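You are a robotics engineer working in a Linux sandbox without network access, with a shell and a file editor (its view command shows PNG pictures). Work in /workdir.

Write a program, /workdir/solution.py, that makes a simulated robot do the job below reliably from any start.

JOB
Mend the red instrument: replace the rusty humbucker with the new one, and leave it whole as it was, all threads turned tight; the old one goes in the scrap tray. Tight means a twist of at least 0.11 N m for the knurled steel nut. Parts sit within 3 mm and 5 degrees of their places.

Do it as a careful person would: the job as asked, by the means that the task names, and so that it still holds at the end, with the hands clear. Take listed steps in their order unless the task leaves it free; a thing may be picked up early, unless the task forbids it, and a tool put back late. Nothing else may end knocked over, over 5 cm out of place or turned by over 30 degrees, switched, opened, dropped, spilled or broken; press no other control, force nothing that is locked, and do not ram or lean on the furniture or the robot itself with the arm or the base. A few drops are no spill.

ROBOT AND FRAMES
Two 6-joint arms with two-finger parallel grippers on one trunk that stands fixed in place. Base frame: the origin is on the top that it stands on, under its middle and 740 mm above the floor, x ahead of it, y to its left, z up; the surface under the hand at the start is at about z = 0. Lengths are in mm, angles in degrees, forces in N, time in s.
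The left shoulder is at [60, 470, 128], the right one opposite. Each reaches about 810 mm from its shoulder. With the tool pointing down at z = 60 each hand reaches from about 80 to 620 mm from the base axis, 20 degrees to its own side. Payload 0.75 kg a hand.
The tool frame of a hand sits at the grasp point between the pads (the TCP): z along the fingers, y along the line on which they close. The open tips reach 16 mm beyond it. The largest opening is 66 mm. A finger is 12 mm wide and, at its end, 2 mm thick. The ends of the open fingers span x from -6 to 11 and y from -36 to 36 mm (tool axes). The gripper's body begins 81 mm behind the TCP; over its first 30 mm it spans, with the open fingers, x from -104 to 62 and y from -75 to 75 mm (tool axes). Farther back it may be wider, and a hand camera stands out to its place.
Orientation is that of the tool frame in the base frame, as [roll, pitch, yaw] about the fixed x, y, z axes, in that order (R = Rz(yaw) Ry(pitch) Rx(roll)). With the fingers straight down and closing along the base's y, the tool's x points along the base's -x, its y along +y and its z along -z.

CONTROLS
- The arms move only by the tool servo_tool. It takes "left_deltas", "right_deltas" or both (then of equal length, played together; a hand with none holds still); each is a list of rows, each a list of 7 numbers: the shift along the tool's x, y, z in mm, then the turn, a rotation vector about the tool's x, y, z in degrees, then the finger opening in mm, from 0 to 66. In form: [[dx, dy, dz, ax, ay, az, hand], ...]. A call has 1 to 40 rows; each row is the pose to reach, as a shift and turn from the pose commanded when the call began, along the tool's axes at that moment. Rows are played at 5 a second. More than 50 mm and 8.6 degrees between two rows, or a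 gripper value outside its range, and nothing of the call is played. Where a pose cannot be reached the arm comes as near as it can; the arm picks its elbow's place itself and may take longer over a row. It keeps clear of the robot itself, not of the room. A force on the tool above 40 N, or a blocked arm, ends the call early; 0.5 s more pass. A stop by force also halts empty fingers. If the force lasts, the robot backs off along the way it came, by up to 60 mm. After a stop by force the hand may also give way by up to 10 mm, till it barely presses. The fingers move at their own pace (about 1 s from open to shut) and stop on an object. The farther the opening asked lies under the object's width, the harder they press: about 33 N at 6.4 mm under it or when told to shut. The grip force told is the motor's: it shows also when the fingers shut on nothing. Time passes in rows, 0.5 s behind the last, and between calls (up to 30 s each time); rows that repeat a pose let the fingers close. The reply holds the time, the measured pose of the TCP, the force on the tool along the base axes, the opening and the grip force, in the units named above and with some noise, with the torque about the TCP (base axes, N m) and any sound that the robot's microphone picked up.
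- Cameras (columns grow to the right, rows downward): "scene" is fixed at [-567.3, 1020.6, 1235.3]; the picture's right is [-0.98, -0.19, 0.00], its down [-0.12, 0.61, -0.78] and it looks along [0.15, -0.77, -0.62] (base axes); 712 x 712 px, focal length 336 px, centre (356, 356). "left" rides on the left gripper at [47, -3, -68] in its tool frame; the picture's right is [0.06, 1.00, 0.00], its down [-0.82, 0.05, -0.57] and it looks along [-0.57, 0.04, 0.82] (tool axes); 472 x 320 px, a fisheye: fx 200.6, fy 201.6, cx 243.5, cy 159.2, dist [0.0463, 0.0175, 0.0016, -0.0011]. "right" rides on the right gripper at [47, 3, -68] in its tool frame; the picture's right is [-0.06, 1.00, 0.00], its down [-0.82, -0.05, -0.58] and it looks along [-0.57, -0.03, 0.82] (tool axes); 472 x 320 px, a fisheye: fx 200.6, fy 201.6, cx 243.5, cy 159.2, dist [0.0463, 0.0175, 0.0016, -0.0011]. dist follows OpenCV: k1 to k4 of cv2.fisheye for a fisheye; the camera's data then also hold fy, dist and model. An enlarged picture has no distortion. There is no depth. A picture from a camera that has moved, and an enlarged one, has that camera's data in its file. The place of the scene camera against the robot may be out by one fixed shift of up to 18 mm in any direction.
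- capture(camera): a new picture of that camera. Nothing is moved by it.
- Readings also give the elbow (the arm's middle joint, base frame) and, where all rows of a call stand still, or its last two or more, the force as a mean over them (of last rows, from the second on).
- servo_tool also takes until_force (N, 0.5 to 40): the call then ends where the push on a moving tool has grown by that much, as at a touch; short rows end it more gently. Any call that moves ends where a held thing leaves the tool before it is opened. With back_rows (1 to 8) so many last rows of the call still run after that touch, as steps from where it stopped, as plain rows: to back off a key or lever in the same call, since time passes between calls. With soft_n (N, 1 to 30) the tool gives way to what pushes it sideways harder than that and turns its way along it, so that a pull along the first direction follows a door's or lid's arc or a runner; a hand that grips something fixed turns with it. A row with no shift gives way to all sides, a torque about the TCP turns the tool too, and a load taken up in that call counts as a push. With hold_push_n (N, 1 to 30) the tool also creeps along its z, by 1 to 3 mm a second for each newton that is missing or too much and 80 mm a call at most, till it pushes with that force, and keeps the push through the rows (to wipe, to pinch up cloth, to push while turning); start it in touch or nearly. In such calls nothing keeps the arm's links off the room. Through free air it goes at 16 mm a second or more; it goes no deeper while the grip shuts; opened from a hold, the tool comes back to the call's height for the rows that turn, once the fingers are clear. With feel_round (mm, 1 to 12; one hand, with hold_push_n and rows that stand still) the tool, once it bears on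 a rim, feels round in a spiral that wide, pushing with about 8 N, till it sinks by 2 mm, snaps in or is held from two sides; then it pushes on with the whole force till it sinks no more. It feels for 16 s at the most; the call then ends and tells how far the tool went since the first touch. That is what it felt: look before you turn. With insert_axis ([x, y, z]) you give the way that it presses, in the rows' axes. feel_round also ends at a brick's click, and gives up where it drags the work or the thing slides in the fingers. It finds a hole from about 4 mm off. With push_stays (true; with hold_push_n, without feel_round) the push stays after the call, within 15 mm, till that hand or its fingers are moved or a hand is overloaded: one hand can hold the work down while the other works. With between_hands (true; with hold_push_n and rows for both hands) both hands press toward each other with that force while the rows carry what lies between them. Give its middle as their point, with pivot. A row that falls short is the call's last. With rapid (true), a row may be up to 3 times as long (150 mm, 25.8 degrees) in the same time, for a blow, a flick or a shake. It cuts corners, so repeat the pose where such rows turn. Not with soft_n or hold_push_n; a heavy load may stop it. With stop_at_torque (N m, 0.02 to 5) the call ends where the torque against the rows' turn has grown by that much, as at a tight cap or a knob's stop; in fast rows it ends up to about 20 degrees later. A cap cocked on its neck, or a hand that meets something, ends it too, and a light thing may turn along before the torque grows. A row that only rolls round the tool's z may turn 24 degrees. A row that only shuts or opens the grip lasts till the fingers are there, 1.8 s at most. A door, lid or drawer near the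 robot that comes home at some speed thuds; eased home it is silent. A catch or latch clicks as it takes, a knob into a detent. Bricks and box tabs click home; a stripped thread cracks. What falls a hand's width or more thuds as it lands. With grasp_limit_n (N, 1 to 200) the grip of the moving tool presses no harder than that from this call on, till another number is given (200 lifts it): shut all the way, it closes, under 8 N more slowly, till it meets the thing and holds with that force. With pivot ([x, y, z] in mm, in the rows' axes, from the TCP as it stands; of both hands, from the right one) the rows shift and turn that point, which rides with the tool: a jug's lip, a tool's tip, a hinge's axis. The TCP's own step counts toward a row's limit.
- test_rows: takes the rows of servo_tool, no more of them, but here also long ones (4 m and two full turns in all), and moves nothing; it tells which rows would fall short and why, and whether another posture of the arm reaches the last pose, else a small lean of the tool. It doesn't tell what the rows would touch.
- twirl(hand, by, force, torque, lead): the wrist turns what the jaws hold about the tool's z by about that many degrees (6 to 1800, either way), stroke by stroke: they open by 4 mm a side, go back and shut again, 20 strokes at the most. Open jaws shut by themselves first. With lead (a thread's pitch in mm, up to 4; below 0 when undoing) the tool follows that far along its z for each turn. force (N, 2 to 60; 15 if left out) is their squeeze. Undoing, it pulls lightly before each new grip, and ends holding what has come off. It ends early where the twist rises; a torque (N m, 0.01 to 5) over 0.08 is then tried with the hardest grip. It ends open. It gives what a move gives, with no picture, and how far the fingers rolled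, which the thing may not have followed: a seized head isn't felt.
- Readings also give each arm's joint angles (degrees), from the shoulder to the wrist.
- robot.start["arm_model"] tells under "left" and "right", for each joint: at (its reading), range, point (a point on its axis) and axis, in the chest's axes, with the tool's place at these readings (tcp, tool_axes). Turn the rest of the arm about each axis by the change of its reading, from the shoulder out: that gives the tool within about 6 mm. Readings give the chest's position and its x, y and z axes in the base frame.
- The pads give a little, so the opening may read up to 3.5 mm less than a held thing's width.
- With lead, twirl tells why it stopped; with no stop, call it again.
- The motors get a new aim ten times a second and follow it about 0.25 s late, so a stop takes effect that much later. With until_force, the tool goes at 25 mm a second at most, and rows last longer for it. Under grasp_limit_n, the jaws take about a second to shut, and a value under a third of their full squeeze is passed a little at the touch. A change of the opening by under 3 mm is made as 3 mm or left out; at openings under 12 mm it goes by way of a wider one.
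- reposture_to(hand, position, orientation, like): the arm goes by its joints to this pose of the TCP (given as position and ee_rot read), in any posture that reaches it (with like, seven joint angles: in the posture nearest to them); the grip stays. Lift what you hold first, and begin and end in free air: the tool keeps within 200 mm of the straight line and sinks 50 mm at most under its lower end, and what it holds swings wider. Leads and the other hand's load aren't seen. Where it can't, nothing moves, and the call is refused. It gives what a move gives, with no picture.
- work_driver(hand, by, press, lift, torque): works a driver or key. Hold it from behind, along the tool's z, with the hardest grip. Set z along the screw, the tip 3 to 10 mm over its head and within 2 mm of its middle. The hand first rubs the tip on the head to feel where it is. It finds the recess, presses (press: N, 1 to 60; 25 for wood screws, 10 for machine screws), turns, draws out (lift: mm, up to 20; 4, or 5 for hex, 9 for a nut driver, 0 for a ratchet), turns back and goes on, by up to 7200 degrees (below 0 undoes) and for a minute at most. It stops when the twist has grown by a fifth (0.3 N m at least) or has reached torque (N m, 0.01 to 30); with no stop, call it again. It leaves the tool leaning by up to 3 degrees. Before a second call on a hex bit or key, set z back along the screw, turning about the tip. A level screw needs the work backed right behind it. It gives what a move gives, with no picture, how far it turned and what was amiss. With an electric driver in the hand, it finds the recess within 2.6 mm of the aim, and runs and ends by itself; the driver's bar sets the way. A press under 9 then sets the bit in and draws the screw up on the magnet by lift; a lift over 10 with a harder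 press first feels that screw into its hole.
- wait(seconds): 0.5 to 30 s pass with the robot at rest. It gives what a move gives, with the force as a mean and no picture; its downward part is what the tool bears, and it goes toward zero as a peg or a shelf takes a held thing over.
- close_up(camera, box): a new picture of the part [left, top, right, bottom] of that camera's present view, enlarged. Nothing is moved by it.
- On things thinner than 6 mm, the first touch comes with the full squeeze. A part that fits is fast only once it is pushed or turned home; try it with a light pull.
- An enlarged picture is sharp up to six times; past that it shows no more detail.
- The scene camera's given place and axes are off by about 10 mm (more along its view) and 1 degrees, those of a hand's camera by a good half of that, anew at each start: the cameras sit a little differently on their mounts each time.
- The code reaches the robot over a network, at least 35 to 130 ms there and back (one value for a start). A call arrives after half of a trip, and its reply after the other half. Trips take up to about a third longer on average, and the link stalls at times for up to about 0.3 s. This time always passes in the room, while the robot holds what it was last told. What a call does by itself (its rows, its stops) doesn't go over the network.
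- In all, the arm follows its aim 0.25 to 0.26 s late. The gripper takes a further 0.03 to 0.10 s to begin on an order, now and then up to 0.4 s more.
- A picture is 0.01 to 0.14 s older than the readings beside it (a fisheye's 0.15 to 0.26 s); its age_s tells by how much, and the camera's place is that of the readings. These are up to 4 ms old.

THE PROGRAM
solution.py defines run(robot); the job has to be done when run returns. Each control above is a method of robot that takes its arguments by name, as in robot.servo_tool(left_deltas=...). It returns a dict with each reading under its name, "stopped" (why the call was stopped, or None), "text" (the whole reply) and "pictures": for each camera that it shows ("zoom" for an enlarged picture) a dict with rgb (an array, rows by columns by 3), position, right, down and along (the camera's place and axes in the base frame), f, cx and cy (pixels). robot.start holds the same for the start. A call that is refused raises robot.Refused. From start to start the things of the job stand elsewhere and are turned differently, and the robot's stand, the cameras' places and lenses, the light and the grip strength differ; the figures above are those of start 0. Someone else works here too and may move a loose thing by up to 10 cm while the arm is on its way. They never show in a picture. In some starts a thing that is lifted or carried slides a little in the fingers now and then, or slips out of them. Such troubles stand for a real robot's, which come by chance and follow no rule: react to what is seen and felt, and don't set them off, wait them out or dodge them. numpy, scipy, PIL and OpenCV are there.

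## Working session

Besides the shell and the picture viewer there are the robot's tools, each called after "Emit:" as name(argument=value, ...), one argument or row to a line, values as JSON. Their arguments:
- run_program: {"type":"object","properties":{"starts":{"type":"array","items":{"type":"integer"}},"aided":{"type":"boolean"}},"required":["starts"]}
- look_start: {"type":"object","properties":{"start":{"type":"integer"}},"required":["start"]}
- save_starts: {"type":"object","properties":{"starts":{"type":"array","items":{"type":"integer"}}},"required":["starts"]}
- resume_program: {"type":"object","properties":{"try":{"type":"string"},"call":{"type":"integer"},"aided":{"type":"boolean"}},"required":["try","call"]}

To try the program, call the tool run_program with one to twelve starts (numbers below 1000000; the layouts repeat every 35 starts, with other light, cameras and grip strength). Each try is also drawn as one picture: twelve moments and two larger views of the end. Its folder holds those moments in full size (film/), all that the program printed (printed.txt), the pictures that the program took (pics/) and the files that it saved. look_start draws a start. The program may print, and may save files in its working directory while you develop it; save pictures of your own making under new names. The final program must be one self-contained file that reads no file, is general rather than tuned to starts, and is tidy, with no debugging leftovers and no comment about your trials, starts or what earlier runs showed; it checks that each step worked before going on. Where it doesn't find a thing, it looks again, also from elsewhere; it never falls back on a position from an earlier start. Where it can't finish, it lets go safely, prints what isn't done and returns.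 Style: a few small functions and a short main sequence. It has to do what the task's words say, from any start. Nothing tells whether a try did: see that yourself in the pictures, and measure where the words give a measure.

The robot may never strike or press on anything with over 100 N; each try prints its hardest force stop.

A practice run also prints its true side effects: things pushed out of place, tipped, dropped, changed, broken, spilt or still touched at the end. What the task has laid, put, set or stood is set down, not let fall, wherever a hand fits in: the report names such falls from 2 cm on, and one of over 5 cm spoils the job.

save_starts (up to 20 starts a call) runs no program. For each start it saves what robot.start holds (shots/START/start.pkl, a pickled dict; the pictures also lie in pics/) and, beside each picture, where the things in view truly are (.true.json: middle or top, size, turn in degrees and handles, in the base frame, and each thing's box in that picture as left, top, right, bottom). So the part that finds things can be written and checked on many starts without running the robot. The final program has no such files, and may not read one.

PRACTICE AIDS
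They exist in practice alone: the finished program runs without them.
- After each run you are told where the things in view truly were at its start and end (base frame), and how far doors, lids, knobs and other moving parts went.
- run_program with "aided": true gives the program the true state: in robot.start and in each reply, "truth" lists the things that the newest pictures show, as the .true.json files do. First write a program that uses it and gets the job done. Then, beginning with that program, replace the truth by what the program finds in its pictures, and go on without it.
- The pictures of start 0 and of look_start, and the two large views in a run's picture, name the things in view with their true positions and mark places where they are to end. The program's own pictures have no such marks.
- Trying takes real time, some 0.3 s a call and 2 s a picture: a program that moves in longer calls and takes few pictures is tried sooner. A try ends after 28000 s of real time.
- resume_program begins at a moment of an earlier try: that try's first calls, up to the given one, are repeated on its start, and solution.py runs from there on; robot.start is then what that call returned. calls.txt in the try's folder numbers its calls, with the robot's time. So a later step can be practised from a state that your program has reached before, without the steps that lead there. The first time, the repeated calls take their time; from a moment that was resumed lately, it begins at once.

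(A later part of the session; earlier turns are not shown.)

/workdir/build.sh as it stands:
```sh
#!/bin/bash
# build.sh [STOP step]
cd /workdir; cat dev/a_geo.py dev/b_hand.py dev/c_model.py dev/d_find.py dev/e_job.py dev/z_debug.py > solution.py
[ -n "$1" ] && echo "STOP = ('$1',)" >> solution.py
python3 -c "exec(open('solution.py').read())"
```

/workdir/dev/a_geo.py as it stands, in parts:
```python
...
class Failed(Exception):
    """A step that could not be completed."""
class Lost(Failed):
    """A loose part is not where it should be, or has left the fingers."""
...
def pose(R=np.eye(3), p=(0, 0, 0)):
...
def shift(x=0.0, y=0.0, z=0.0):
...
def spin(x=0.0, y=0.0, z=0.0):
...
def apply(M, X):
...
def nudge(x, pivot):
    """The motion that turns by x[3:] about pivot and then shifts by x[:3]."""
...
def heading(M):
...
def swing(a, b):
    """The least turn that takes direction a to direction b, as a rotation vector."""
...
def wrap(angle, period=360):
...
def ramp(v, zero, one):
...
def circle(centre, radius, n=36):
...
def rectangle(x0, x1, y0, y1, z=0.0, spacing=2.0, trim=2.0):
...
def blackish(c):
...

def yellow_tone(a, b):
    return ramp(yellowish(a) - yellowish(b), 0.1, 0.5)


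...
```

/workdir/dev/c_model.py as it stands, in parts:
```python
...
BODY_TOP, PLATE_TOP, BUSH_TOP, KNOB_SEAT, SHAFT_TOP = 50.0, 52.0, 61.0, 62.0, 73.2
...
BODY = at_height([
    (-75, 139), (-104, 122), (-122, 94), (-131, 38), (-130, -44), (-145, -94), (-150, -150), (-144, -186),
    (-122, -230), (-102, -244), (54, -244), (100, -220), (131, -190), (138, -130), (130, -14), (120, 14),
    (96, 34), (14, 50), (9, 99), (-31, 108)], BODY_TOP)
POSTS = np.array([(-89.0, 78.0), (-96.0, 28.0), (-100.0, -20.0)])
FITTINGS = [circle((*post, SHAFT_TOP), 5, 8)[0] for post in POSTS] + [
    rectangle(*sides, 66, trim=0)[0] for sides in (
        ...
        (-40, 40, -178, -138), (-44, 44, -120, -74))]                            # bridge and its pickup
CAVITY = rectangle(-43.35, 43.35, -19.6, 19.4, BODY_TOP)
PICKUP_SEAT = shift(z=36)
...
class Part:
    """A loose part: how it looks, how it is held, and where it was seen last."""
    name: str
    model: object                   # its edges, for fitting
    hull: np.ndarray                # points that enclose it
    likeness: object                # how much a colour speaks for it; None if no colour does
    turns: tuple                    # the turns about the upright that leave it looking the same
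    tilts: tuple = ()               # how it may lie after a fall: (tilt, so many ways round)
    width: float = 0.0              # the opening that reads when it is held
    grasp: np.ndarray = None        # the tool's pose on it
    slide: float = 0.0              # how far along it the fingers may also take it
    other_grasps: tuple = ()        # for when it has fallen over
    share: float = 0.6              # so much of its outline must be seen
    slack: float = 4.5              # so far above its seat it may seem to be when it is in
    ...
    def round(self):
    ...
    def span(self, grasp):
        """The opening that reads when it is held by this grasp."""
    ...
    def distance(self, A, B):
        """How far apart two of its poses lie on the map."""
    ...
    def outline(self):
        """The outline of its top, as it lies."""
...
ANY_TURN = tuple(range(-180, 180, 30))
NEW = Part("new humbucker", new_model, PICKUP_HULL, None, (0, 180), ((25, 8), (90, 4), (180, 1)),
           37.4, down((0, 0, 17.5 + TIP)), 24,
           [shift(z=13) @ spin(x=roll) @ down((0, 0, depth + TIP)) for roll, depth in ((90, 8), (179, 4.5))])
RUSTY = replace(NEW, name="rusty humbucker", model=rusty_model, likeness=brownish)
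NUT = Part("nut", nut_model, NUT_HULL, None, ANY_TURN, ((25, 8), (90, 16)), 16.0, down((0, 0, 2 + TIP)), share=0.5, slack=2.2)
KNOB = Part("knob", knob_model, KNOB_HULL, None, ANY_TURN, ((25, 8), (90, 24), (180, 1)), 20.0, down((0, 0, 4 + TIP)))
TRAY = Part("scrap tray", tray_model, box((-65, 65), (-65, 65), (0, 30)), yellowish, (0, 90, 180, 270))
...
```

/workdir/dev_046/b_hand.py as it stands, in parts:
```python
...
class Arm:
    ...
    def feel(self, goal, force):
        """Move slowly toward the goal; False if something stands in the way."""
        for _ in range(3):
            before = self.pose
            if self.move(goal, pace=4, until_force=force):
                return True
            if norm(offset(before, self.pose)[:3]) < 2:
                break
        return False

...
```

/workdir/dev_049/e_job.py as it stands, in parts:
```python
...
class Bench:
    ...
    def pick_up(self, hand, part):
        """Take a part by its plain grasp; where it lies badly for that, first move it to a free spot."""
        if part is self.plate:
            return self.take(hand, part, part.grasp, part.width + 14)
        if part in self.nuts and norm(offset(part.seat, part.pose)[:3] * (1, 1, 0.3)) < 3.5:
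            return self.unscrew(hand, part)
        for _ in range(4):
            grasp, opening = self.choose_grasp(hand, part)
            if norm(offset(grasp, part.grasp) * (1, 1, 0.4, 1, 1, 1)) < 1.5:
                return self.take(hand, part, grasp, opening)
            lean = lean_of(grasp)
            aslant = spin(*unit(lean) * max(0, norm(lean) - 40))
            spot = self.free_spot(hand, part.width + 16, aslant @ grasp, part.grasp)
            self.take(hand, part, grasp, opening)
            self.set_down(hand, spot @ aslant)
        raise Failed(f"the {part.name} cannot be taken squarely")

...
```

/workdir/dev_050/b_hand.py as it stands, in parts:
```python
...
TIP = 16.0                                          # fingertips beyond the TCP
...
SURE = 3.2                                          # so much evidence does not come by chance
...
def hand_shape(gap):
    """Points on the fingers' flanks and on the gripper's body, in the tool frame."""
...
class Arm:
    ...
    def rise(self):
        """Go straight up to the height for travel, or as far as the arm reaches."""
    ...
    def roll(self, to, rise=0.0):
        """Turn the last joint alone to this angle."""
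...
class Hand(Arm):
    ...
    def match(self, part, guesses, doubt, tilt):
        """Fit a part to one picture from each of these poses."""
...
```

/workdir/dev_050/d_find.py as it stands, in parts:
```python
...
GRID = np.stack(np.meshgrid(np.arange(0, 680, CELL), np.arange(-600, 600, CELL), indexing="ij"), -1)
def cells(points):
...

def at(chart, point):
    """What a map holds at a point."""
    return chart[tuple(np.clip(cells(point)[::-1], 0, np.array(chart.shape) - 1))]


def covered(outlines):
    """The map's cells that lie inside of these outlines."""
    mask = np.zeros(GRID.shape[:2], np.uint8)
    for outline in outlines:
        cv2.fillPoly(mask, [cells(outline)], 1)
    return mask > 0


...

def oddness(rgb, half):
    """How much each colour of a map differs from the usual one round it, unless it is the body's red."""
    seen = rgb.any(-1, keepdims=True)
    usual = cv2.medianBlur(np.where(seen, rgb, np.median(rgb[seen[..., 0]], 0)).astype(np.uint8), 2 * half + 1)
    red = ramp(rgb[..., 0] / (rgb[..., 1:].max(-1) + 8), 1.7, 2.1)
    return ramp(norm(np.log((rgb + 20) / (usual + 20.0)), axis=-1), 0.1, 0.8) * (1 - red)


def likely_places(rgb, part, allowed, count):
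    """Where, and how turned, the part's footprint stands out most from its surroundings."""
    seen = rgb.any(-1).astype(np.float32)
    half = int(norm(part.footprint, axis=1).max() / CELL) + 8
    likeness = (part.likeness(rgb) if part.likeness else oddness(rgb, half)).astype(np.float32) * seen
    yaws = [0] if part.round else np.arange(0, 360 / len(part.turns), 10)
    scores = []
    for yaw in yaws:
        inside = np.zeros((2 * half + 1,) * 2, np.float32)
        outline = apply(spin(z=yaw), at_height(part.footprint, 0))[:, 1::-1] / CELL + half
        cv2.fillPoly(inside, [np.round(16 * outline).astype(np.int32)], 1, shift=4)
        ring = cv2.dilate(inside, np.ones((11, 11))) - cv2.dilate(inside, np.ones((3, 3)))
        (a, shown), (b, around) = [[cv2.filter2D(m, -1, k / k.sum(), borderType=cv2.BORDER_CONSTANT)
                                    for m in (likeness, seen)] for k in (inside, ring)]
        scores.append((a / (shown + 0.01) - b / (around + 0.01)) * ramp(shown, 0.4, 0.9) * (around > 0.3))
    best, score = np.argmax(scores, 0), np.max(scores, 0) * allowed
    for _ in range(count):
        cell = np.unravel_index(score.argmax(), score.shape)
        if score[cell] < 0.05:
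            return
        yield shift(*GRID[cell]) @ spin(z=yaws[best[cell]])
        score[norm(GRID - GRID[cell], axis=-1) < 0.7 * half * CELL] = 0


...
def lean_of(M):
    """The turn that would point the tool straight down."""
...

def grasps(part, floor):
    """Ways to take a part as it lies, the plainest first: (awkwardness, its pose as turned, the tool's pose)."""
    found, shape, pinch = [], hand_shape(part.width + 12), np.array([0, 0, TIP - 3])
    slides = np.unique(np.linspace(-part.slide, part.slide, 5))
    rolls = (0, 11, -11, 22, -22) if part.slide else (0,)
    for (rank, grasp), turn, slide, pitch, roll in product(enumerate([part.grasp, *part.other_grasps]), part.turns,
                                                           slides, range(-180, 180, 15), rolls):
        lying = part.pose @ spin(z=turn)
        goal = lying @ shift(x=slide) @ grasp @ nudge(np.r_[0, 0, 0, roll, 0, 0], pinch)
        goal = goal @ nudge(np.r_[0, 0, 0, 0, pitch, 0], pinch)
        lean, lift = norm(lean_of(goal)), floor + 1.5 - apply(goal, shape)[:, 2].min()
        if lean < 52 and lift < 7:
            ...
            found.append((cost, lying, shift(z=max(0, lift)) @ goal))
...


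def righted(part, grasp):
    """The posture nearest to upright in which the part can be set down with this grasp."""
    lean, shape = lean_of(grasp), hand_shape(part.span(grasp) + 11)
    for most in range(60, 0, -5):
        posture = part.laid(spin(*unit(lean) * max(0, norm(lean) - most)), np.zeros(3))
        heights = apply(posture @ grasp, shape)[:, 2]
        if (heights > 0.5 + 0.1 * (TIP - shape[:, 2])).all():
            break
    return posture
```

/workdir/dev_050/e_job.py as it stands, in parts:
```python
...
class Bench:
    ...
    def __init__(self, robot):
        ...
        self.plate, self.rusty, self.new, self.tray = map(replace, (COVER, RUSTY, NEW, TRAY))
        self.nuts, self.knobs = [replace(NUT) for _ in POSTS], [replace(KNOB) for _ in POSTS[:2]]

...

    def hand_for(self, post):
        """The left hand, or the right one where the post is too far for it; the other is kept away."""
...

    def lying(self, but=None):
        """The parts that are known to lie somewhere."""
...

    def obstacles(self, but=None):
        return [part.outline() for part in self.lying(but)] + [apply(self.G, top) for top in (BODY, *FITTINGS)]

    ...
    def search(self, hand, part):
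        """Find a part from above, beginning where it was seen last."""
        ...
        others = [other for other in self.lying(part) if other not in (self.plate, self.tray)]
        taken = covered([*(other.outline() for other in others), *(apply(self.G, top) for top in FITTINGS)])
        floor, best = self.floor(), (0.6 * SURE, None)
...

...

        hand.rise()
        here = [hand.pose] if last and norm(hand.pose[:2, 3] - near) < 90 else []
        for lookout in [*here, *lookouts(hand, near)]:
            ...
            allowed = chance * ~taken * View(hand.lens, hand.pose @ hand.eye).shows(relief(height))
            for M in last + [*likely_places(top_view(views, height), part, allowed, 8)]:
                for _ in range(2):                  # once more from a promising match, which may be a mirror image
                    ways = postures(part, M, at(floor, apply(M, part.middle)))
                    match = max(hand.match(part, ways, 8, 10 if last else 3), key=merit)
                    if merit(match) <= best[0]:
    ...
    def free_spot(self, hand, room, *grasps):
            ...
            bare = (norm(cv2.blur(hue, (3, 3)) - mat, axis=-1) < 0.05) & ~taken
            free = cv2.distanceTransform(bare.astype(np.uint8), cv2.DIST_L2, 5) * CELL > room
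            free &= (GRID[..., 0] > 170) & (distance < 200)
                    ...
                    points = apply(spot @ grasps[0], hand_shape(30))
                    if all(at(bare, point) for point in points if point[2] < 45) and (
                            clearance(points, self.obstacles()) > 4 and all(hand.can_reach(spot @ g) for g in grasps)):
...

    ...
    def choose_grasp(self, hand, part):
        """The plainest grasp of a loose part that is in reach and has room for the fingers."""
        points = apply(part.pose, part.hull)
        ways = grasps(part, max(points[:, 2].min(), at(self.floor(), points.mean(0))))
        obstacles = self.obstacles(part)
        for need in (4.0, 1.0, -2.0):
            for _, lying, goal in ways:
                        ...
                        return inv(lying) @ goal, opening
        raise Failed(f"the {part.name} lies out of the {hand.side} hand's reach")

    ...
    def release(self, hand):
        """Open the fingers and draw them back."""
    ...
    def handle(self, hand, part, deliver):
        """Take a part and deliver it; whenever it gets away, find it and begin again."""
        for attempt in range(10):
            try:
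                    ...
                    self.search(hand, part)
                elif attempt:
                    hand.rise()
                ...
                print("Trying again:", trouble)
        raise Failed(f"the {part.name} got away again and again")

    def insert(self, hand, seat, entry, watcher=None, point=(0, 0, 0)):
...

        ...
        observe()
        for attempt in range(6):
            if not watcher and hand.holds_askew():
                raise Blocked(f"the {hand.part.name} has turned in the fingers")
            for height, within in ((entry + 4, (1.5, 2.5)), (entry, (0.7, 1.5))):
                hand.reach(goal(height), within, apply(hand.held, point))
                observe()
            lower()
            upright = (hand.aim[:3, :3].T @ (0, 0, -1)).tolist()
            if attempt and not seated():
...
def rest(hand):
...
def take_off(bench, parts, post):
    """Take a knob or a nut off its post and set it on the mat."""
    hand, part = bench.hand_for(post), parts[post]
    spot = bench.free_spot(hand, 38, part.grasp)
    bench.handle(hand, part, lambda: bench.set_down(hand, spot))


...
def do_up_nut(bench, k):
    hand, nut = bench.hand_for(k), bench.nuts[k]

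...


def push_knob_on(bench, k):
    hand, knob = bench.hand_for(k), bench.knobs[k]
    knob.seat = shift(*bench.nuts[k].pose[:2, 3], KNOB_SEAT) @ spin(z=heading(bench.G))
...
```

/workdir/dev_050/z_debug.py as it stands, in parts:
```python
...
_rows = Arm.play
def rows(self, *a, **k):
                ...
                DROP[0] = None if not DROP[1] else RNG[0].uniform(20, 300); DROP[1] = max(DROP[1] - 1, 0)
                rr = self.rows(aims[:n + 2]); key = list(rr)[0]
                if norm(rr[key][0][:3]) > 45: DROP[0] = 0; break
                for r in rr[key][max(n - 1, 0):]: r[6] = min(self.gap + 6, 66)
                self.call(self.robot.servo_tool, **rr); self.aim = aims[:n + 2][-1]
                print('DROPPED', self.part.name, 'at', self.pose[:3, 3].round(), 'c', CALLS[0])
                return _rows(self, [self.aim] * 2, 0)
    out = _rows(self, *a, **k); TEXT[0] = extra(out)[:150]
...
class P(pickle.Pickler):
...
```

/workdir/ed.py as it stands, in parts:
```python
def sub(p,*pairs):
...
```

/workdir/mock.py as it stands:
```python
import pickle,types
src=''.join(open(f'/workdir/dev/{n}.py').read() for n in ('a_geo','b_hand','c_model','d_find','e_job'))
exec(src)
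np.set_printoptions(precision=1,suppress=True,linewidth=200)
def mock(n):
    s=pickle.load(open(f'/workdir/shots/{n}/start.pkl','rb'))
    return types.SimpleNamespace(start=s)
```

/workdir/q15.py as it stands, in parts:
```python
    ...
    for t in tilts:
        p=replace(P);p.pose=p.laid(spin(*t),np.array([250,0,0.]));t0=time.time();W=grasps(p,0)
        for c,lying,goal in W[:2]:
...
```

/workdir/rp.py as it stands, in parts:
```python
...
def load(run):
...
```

View /workdir/m.png

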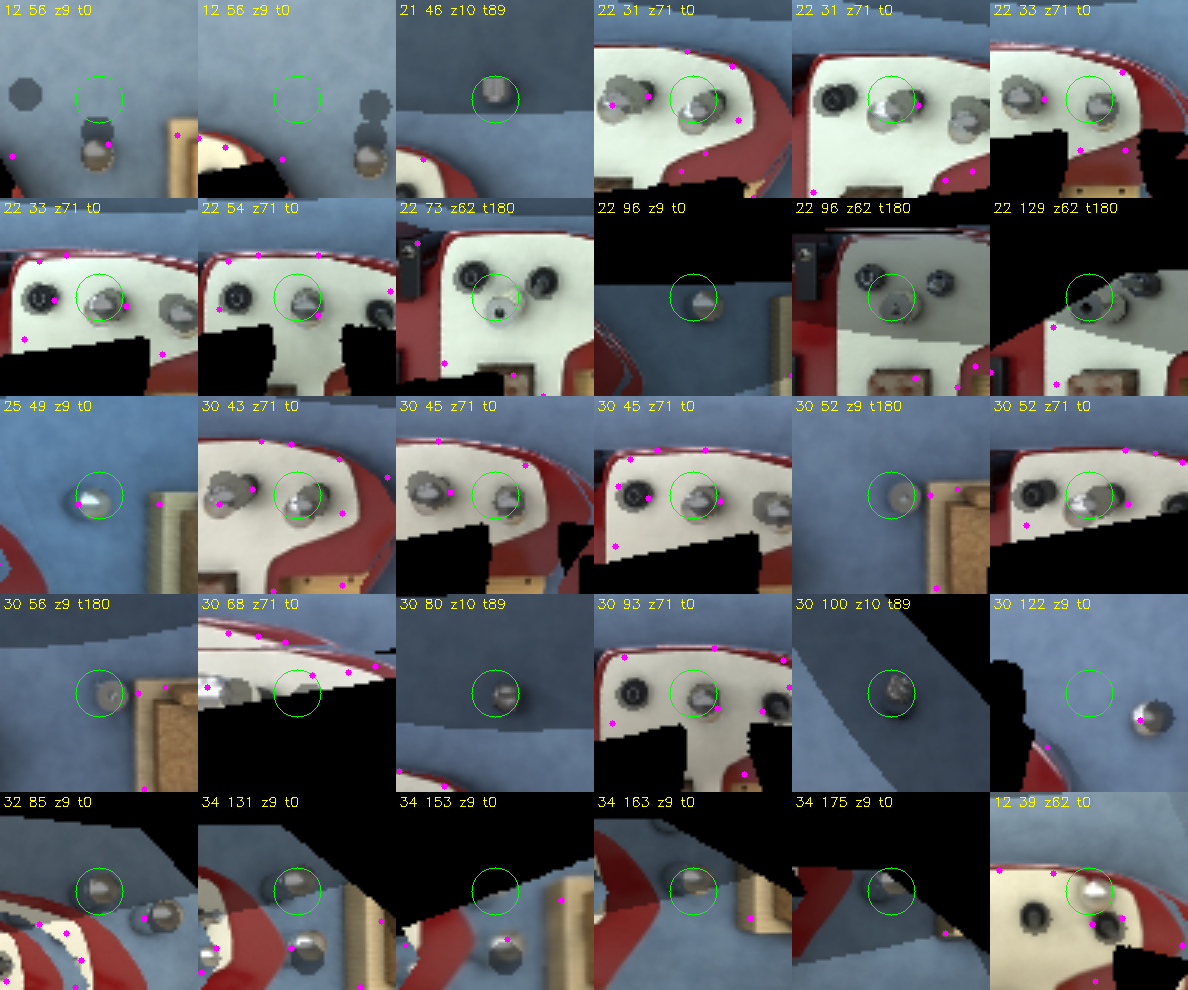

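```bash
cd /workdir; cat > q22.py <<'E'
exec(open('/workdir/mock.py').read())
import sys
old=oddness
def blob(rank,lo,hi,red,blur=3,less=0):
    def f(rgb, half):
        tone=np.log(cv2.blur(rgb,(blur,blur))+20)
        gaps=[norm(tone-np.roll(tone,step,(0,1)),axis=-1) for step in circle(0,half-less,16)[0][:,:2].round().astype(int)]
        return ramp(np.partition(gaps,rank,0)[rank],lo,hi)*(1-red*ramp(rgb[..., 0] / (rgb[..., 1:].max(-1) + 8), 1.7, 2.1))
    return f
def cases(nm,P):
    C=pickle.load(open(f'/workdir/q21_{nm}.pkl','rb'))
    C=[c for c in C if at(c['ok'],c['c']) and not (P.round and min(norm(c['c'][:2]-apply(c['G'],(*p,0))[:2]) for p in POSTS)<14) and not (c['run'],c['i']) in(('050_start12',56),('050_start30',122))]
    return C[::max(1,len(C)//(60 if P.round else 14))]
def job(a):
    global oddness
    nm,mode=a;P=dict(knob=KNOB,nut=NUT,new=NEW,rusty=RUSTY)[nm];C=cases(nm,P);oddness=eval(mode)
    rng=np.random.default_rng(0);R=[]
    for c in C:
      for _ in range(2 if P.round else 1):
        near=c['c'][:2]+rng.normal(0,45,2);allowed=c['ok']/(1+(norm(GRID-near,axis=-1)/120)**2)
        d=[norm(M[:2,3]-c['c'][:2]) for M in likely_places(c['rgb'].astype(np.float32),P,allowed,20)]
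        R.append(next((k for k,x in enumerate(d) if x<(15 if P.round else 25)),99))
    R=np.array(R);return nm,mode,len(R),[round(float((R<k).mean()),2) for k in(1,3,8,14,20)],np.sort(R[R>2]).tolist()
if __name__=='__main__':
    from multiprocessing import Pool
    for r in Pool(2).imap(job,[(n,m) for n in sys.argv[1].split(',') for m in sys.argv[2:]]):print(*r)
E
export OMP_NUM_THREADS=1; python3 q22.py knob,nut,new old 'blob(0,.03,.4,0)' 'blob(1,.05,.5,0)' 'blob(1,.05,.5,1)' 'blob(1,.05,.3,1)' 'blob(2,.05,.5,1)'
```

```text
knob old 110 [0.49, 0.78, 0.86, 0.91, 0.92] [3, 3, 3, 4, 4, 5, 6, 7, 7, 8, 8, 9, 9, 10, 17, 99, 99, 99, 99, 99, 99, 99, 99, 99]
knob blob(0,.03,.4,0) 110 [0.61, 0.87, 0.89, 0.9, 0.91] [3, 4, 8, 14, 99, 99, 99, 99, 99, 99, 99, 99, 99, 99]
knob blob(1,.05,.5,0) 110 [0.54, 0.78, 0.85, 0.91, 0.91] [3, 3, 3, 4, 5, 5, 5, 6, 9, 11, 12, 12, 13, 13, 99, 99, 99, 99, 99, 99, 99, 99, 99, 99]
knob blob(1,.05,.5,1) 110 [0.57, 0.74, 0.88, 0.94, 0.95] [3, 3, 3, 3, 3, 4, 4, 4, 4, 5, 5, 6, 6, 6, 7, 7, 8, 8, 9, 10, 10, 12, 15, 17, 99, 99, 99, 99, 99]
knob blob(1,.05,.3,1) 110 [0.66, 0.83, 0.94, 0.94, 0.96] [3, 3, 3, 3, 4, 4, 5, 5, 5, 5, 6, 7, 15, 16, 19, 99, 99, 99, 99]
knob blob(2,.05,.5,1) 110 [0.53, 0.73, 0.87, 0.95, 0.95] [3, 3, 4, 4, 4, 4, 5, 5, 5, 5, 5, 6, 6, 6, 7, 7, 8, 8, 8, 8, 8, 11, 11, 13, 15, 99, 99, 99, 99, 99]
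nut old 38 [0.79, 0.92, 1.0, 1.0, 1.0] [4, 4, 5]
nut blob(0,.03,.4,0) 38 [0.76, 0.92, 1.0, 1.0, 1.0] [3, 4, 4]
nut blob(1,.05,.5,0) 38 [0.82, 0.95, 1.0, 1.0, 1.0] [4, 4]
nut blob(1,.05,.5,1) 38 [0.82, 0.95, 1.0, 1.0, 1.0] [4, 4]
nut blob(1,.05,.3,1) 38 [0.76, 0.95, 1.0, 1.0, 1.0] [3, 3]
nut blob(2,.05,.5,1) 38 [0.87, 0.95, 1.0, 1.0, 1.0] [4, 5]
new old 17 [0.88, 0.88, 0.94, 1.0, 1.0] [3, 12]
new blob(0,.03,.4,0) 17 [0.76, 0.88, 0.88, 0.94, 0.94] [8, 99]
new blob(1,.05,.5,0) 17 [0.76, 0.88, 0.88, 0.94, 0.94] [9, 99]
new blob(1,.05,.5,1) 17 [0.82, 0.94, 0.94, 0.94, 0.94] [99]
new blob(1,.05,.3,1) 17 [0.82, 0.82, 0.82, 0.88, 0.94] [8, 15, 99]
new blob(2,.05,.5,1) 17 [0.82, 0.88, 0.94, 0.94, 1.0] [3, 18]
```

```bash
cd /workdir; export OMP_NUM_THREADS=1; python3 q21.py new $(ls runs | grep '050_\|049_\|047_'); sed -i 's/60 if P.round else 14/60 if P.round else 50/' q22.py; python3 q22.py new old 'blob(1,.05,.35,1)' 'lambda c,h:blackish(c)' 'lambda c,h:blackish(c)*old(c,h)' 'lambda c,h:blackish(c)*blob(1,.05,.35,1)(c,h)'  'lambda c,h:blackish(c)+blob(1,.05,.35,1)(c,h)'
```

```text
106
new old 61 [0.75, 0.84, 0.9, 0.93, 0.95] [3, 4, 4, 4, 8, 10, 16, 99, 99, 99]
new blob(1,.05,.35,1) 61 [0.74, 0.89, 0.93, 0.93, 0.95] [3, 4, 5, 15, 99, 99, 99]
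new lambda c,h:blackish(c) 61 [0.62, 0.84, 0.89, 0.92, 0.93] [3, 3, 5, 9, 12, 19, 99, 99, 99, 99]
new lambda c,h:blackish(c)*old(c,h) 61 [0.85, 0.95, 0.97, 0.97, 0.98] [4, 14, 99]
new lambda c,h:blackish(c)*blob(1,.05,.35,1)(c,h) 61 [0.82, 0.95, 0.97, 0.97, 0.97] [4, 99, 99]
new lambda c,h:blackish(c)+blob(1,.05,.35,1)(c,h) 61 [0.75, 0.9, 0.93, 0.95, 0.95] [3, 7, 12, 99, 99, 99]
```

```bash
cd /workdir; python3 - <<'E'
from ed import sub
sub('d_find',(('def oddness','def likely_places'),''),
("likeness = (part.likeness(rgb) if part.likeness else oddness(rgb, half)).astype(np.float32) * seen","likeness = part.likeness(rgb).astype(np.float32) * seen"),
(('def at(chart, point):','def covered'),'''def at(chart, points):
    """What a map holds at these points."""
    return chart[tuple(np.clip(cells(points)[..., ::-1], 0, np.array(chart.shape) - 1).T)]


'''),
(('def grasps(part, floor):','def righted'),'''def headroom(M, gap):
    """How far the tool could sink from pose M before its fingers or its body come too near to the bench."""
    shape = hand_shape(gap)
    return (apply(M, shape)[:, 2] - np.interp(TIP - shape[:, 2], (0, 76, 97), (1.5, 8, 36))).min()


def grasps(part, floor):
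    """Ways to take a part as it lies: (awkwardness, its pose as turned, the tool's pose)."""
    pinch = np.array([0, 0, TIP - 3])
    slides = np.unique(np.linspace(-part.slide, part.slide, 5))
    rolls = (0, 11, -11, 22, -22) if part.slide else (0,)
    for (rank, grasp), turn, slide, pitch, roll in product(enumerate([part.grasp, *part.other_grasps]), part.turns,
                                                           slides, range(-180, 180, 15), rolls):
        lying = part.pose @ spin(z=turn)
        goal = lying @ shift(x=slide) @ grasp @ nudge(np.r_[0, 0, 0, roll, 0, 0], pinch)
        goal = goal @ nudge(np.r_[0, 0, 0, 0, pitch, 0], pinch)
        lean = norm(lean_of(goal))
        if lean < 52 and (lift := max(0, floor - headroom(goal, part.width + 12))) < 7:
            cost = rank + (abs(slide) + abs(pitch)) / 12 + abs(roll) / 4 + lean / 40 + abs(wrap(heading(goal))) / 200
            yield cost, lying, shift(z=lift) @ goal


'''),
("""    lean, shape = lean_of(grasp), hand_shape(part.span(grasp) + 11)
""","""    lean = lean_of(grasp)
"""),
("""        heights = apply(posture @ grasp, shape)[:, 2]
        if (heights > 0.5 + 0.1 * (TIP - shape[:, 2])).all():
""","""        if headroom(posture @ grasp, part.span(grasp) + 11) > -1:
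"""))
sub('a_geo',('def yellow_tone','''def oddness(rgb, reach):
    """How much each colour of a map differs from nearly all those so many cells away, unless it is the body's red."""
    tone = np.log(cv2.blur(rgb, (3, 3)) + 20)
    steps = circle(0, reach, 16)[0][:, :2].round().astype(int)
    gaps = np.sort([norm(tone - np.roll(tone, step, (0, 1)), axis=-1) for step in steps], 0)
    return ramp(gaps[1], 0.05, 0.33) * ramp(rgb[..., 0] / (rgb[..., 1:].max(-1) + 8), 2.1, 1.7)


def small_spot(rgb):
    return oddness(rgb, 13)


def black_spot(rgb):
    return oddness(rgb, 30) * blackish(rgb)


def yellow_tone'''))
sub('c_model',("PICKUP_HULL, None,","PICKUP_HULL, black_spot,"),("NUT_HULL, None,","NUT_HULL, small_spot,"),("KNOB_HULL, None,","KNOB_HULL, small_spot,"),
("# how much a colour speaks for it; None if no colour does","# how much each place of a map looks like it"),
(('FITTINGS = [','CAVITY ='),'''SHAFTS = [circle((*post, SHAFT_TOP), 5, 8)[0] for post in POSTS]
FITTINGS = [rectangle(*sides, 66, trim=0)[0] for sides in (
    (-43, -23, -274, -228), (-127, -85, -77, -57), (85, 132, -112, -92),         # clamps
    (-40, 40, -178, -138), (-44, 44, -120, -74))]                                # bridge and its pickup
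'''))
sub('e_job',
(('    def hand_for(self, post):','    def lying'),'''    def hand_for(self, part):
        """The left hand, or the right one where the part lies too far for it; the other is kept away."""
        far = norm(part.pose[:2, 3] - self.left.pivots[1, :2]) > 560
        hand, other = self.hands[::-1] if far else self.hands
        rest(other)
        return hand

'''),
("for top in (BODY, *FITTINGS)]","for top in (BODY, *SHAFTS, *FITTINGS)]"),
("""        self.nuts, self.knobs = [""","""        self.clutter = covered([])                  # where unknown things stand on the mat
        self.nuts, self.knobs = ["""),
(('        taken = covered([*(other.outline()','        hand.rise()\n        here'),'''        fitted = covered([apply(self.G, top) for top in FITTINGS])
        taken, floor, best = fitted | covered([other.outline() for other in others]), self.floor(), (0.6 * SURE, None)
        chance = 1 / (1 + (norm(GRID - near, axis=-1) / 120) ** 2) if last else floor == 0

        def merit(match):
            if any(other.model is part.model and part.distance(other.pose, match.pose) < 12 for other in others):
                return 0
            middle, up = apply(match.pose, part.middle), match.pose[:3, 2]
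            misled = sum(part.distance(lead, match.pose) < 9 and lead[:3, 2] @ up > 0.8 for lead in part.leads)
            aslant = ramp(abs(wrap(norm(swing(up, (0, 0, 1))), 90)), 6, 14)
            return match.evidence * at(chance, middle) ** 0.15 - 0.5 * (misled + aslant) - at(fitted, middle)

'''),
("part, allowed, 8)]","part, allowed, 10)]"),
("""            free = cv2.distanceTransform""","""            self.clutter = np.where(rgb.any(-1), ~bare & ~taken, self.clutter)
            free = cv2.distanceTransform"""),
("if all(at(bare, point) for point in points if point[2] < 45) and (","if at(bare, points[points[:, 2] < 45]).all() and ("),
(("        points = apply(part.pose, part.hull)\n        ways","        for need in"),'''        def awkwardness(way):
            points = apply(way[2], hand_shape(part.width + 12))
            return way[0] + 4 * (part.round and at(self.clutter, points[abs(points[:, 2] - 45) < 20]).any())

        hull, obstacles = apply(part.pose, part.hull), self.obstacles(part)
        ways = sorted(grasps(part, max(hull[:, 2].min(), at(self.floor(), hull.mean(0)))), key=awkwardness)
'''),
("""raise Failed(f"the {part.name} lies out of the {hand.side} hand's reach")""","""raise Lost(f"the {part.name} lies out of the {hand.side} hand's reach")"""),
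(("        for attempt in range(10):","                elif attempt:"),'''        for attempt in range(6):
            try:
                if attempt and hand.part is not part:
                    self.release(hand)
                    self.search(hand, part)
                    if part.round and self.hand_for(part) is not hand:
                        break
'''),
("""raise Failed(f"the {part.name} got away again and again")""","""raise Lost(f"the {hand.side} hand does not get hold of the {part.name}")"""),
("hand, part = bench.hand_for(post), parts[post]\n    spot","hand, part = bench.hand_for(parts[post]), parts[post]\n    spot"),
("hand, nut = bench.hand_for(k), bench.nuts[k]","hand, nut = bench.hand_for(bench.nuts[k]), bench.nuts[k]"),
("hand, knob = bench.hand_for(k), bench.knobs[k]","hand, knob = bench.hand_for(bench.knobs[k]), bench.knobs[k]"),
("    for _ in range(2):\n        try:\n            return step(","    for _ in range(3):\n        try:\n            return step("))
sub('z_debug',("rr = self.rows(aims[:n + 2])","rr = self.rows(aims[:n + 1])"),("self.aim = aims[:n + 2][-1]","self.aim = aims[n]"),("return _rows(self, [self.aim] * 2, 0)","_rows(self, [self.aim] * 2) if self.gap > self.part.width + 4 else 0; return _rows(self, [self.aim] * 2, 0)"))
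E
sed -n '/def rows(self/,/out = _rows/p' dev/z_debug.py; sed -i 's/W=grasps(p,0)/W=sorted(grasps(p,0),key=lambda w:w[0])/' q15.py; python3 q15.py
```

```text
def rows(self, *a, **k):
    import sys
    who = sys._getframe(1).f_code.co_name
    if self.part and DROP[0] is not None and who == 'move' and set(k) <= {'opening'} and sys._getframe(3).f_code.co_name in ('travel', 'rise', 'take'):
        aims, here = a[0], self.aim
        for n, M in enumerate(aims):
            DROP[0] -= norm(offset(here, M)[:3]); here = M
            if DROP[0] < 0:
                DROP[0] = None if not DROP[1] else RNG[0].uniform(20, 300); DROP[1] = max(DROP[1] - 1, 0)
                rr = self.rows(aims[:n + 1]); key = list(rr)[0]
                if norm(rr[key][0][:3]) > 45: DROP[0] = 0; break
                for r in rr[key][max(n - 1, 0):]: r[6] = min(self.gap + 6, 66)
                self.call(self.robot.servo_tool, **rr); self.aim = aims[n]
                print('DROPPED', self.part.name, 'at', self.pose[:3, 3].round(), 'c', CALLS[0])
                _rows(self, [self.aim] * 2) if self.gap > self.part.width + 4 else 0; return _rows(self, [self.aim] * 2, 0)
    out = _rows(self, *a, **k); TEXT[0] = extra(out)[:150]
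knob depth 13.7 old 13.7
nut depth 6.000000000000002 old 6.0
new humbucker depth 8.500000000000004 old 8.5
scratch plate depth 46.852885682970026 old -2.356406460551014
knob (0, 90, 0) 20 0.0s cost 5.7 lean [  0. -30.  -0.] head 0 span 20.0 righted [ 0. 20.  0.] lean [ 0. 40.  0.] low 2.8
knob (0, 90, 0) 20 0.0s cost 5.8 lean [ -0. -45.  -0.] head -180 span 20.0 righted [  0. -15.   0.] lean [  0. -30.   0.] low 6.6
knob (90, 0, 0) 20 0.0s cost 5.3 lean [-45.  -0.  -0.] head 90 span 20.0 righted [  0. -15.   0.] lean [  0. -30.   0.] low 6.6
knob (90, 0, 0) 20 0.0s cost 6.2 lean [-30.   0.   0.] head -90 span 20.0 righted [ 0. 20.  0.] lean [ 0. 40.  0.] low 2.8
knob (0, -90, 0) 20 0.0s cost 4.9 lean [ 0. 45.  0.] head 0 span 20.0 righted [  0. -15.   0.] lean [  0. -30.  -0.] low 6.6
knob (0, -90, 0) 20 0.0s cost 5.7 lean [ 0. 30.  0.] head 0 span 20.0 righted [  0. -30.   0.] lean [  0. -30.  -0.] low 7.6
knob (0, 180, 0) 72 0.0s cost 12.4 lean [ 0. 45.  0.] head 0 span 20.0 righted [  -0. -105.   -0.] lean [  0. -30.  -0.] low 8.8
knob (0, 180, 0) 72 0.0s cost 12.5 lean [-22.5  39.    0. ] head 30 span 20.0 righted [  -0. -105.   -0.] lean [ -0. -30.  -0.] low 8.8
nut (0, 90, 0) 20 0.0s cost 5.7 lean [  0. -30.  -0.] head 0 span 16.0 righted [ 0. 25.  0.] lean [ 0. 35.  0.] low 1.1
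nut (0, 90, 0) 20 0.0s cost 5.8 lean [ -0. -45.  -0.] head -180 span 16.0 righted [  0. -15.   0.] lean [  0. -30.   0.] low 4.6
new humbucker (90, 0, 0) 230 0.3s cost 1.9 lean [ 0. -0. -0.] head -180 span 25.4 righted [-45.   0.   0.] lean [-45.   0.   0.] low 14.0
new humbucker (90, 0, 0) 230 0.3s cost 2.9 lean [ 0. -0. -0.] head -180 span 25.4 righted [-45.   0.   0.] lean [-45.   0.   0.] low 14.0
new humbucker (-90, 0, 0) 230 0.3s cost 1.0 lean [0. 0. 0.] head 0 span 25.4 righted [-45.   0.   0.] lean [-45.   0.   0.] low 14.0
new humbucker (-90, 0, 0) 230 0.3s cost 2.0 lean [0. 0. 0.] head 0 span 25.4 righted [-45.   0.   0.] lean [-45.   0.   0.] low 14.0
new humbucker (180, 0, 0) 360 0.3s cost 2.0 lean [1. 0. 0.] head 0 span 37.4 righted [-134.    0.   -0.] lean [-45.   0.   0.] low 7.4
new humbucker (180, 0, 0) 360 0.3s cost 2.9 lean [-1. -0. -0.] head -180 span 37.4 righted [-134.    0.   -0.] lean [-45.   0.   0.] low 7.4
new humbucker (0, 25, 0) 553 0.3s cost 0.6 lean [  0. -25.  -0.] head 0 span 37.4 righted [0. 0. 0.] lean [0. 0. 0.] low 17.5
new humbucker (0, 25, 0) 553 0.3s cost 1.5 lean [  0. -10.  -0.] head 0 span 37.4 righted [0. 0. 0.] lean [ 0. 15.  0.] low 15.6
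new humbucker (25, 0, 0) 350 0.3s cost 0.6 lean [-25.   0.   0.] head 0 span 37.4 righted [0. 0. 0.] lean [-0.  0.  0.] low 17.5
new humbucker (25, 0, 0) 350 0.3s cost 1.5 lean [-25.  -0.  -0.] head -180 span 37.4 righted [0. 0. 0.] lean [0. 0. 0.] low 17.5
new humbucker (0, 90, 0) 990 0.4s cost 4.9 lean [  0. -45.  -0.] head 0 span 37.4 righted [0. 0. 0.] lean [ 0. 45.  0.] low 12.9
new humbucker (0, 90, 0) 990 0.4s cost 5.7 lean [  0. -30.  -0.] head 0 span 37.4 righted [ 0. 10.  0.] lean [ 0. 50.  0.] low 19.8
```

```bash
cd /workdir; cat > drops.sh <<'E'
#!/bin/bash
# drops.sh P : build with self-made drops in every step (dev only)
cd /workdir; ./build.sh $2
cat >> solution.py <<F
P_ = $1
DROPS = dict(pull0=(P_,15,280,0), pull1=(P_,15,280,0), undo0=(P_,10,280,0), undo1=(P_,10,280,0), undo2=(P_,10,280,0), lift=(P_,10,200,0), scrap=(P_,10,280,0),
             new=(P_,10,380,0), refit=(P_,10,250,0), nut0=(P_,10,330,0), nut1=(P_,10,330,0), nut2=(P_,10,330,0), knob0=(P_,10,330,0), knob1=(P_,10,330,0))
F
E
chmod +x drops.sh; ./drops.sh 0.5; tail -3 solution.py
```

```text
P_ = 0.5
DROPS = dict(pull0=(P_,15,280,0), pull1=(P_,15,280,0), undo0=(P_,10,280,0), undo1=(P_,10,280,0), undo2=(P_,10,280,0), lift=(P_,10,200,0), scrap=(P_,10,280,0),
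             new=(P_,10,380,0), refit=(P_,10,250,0), nut0=(P_,10,330,0), nut1=(P_,10,330,0), nut2=(P_,10,330,0), knob0=(P_,10,330,0), knob1=(P_,10,330,0))
```

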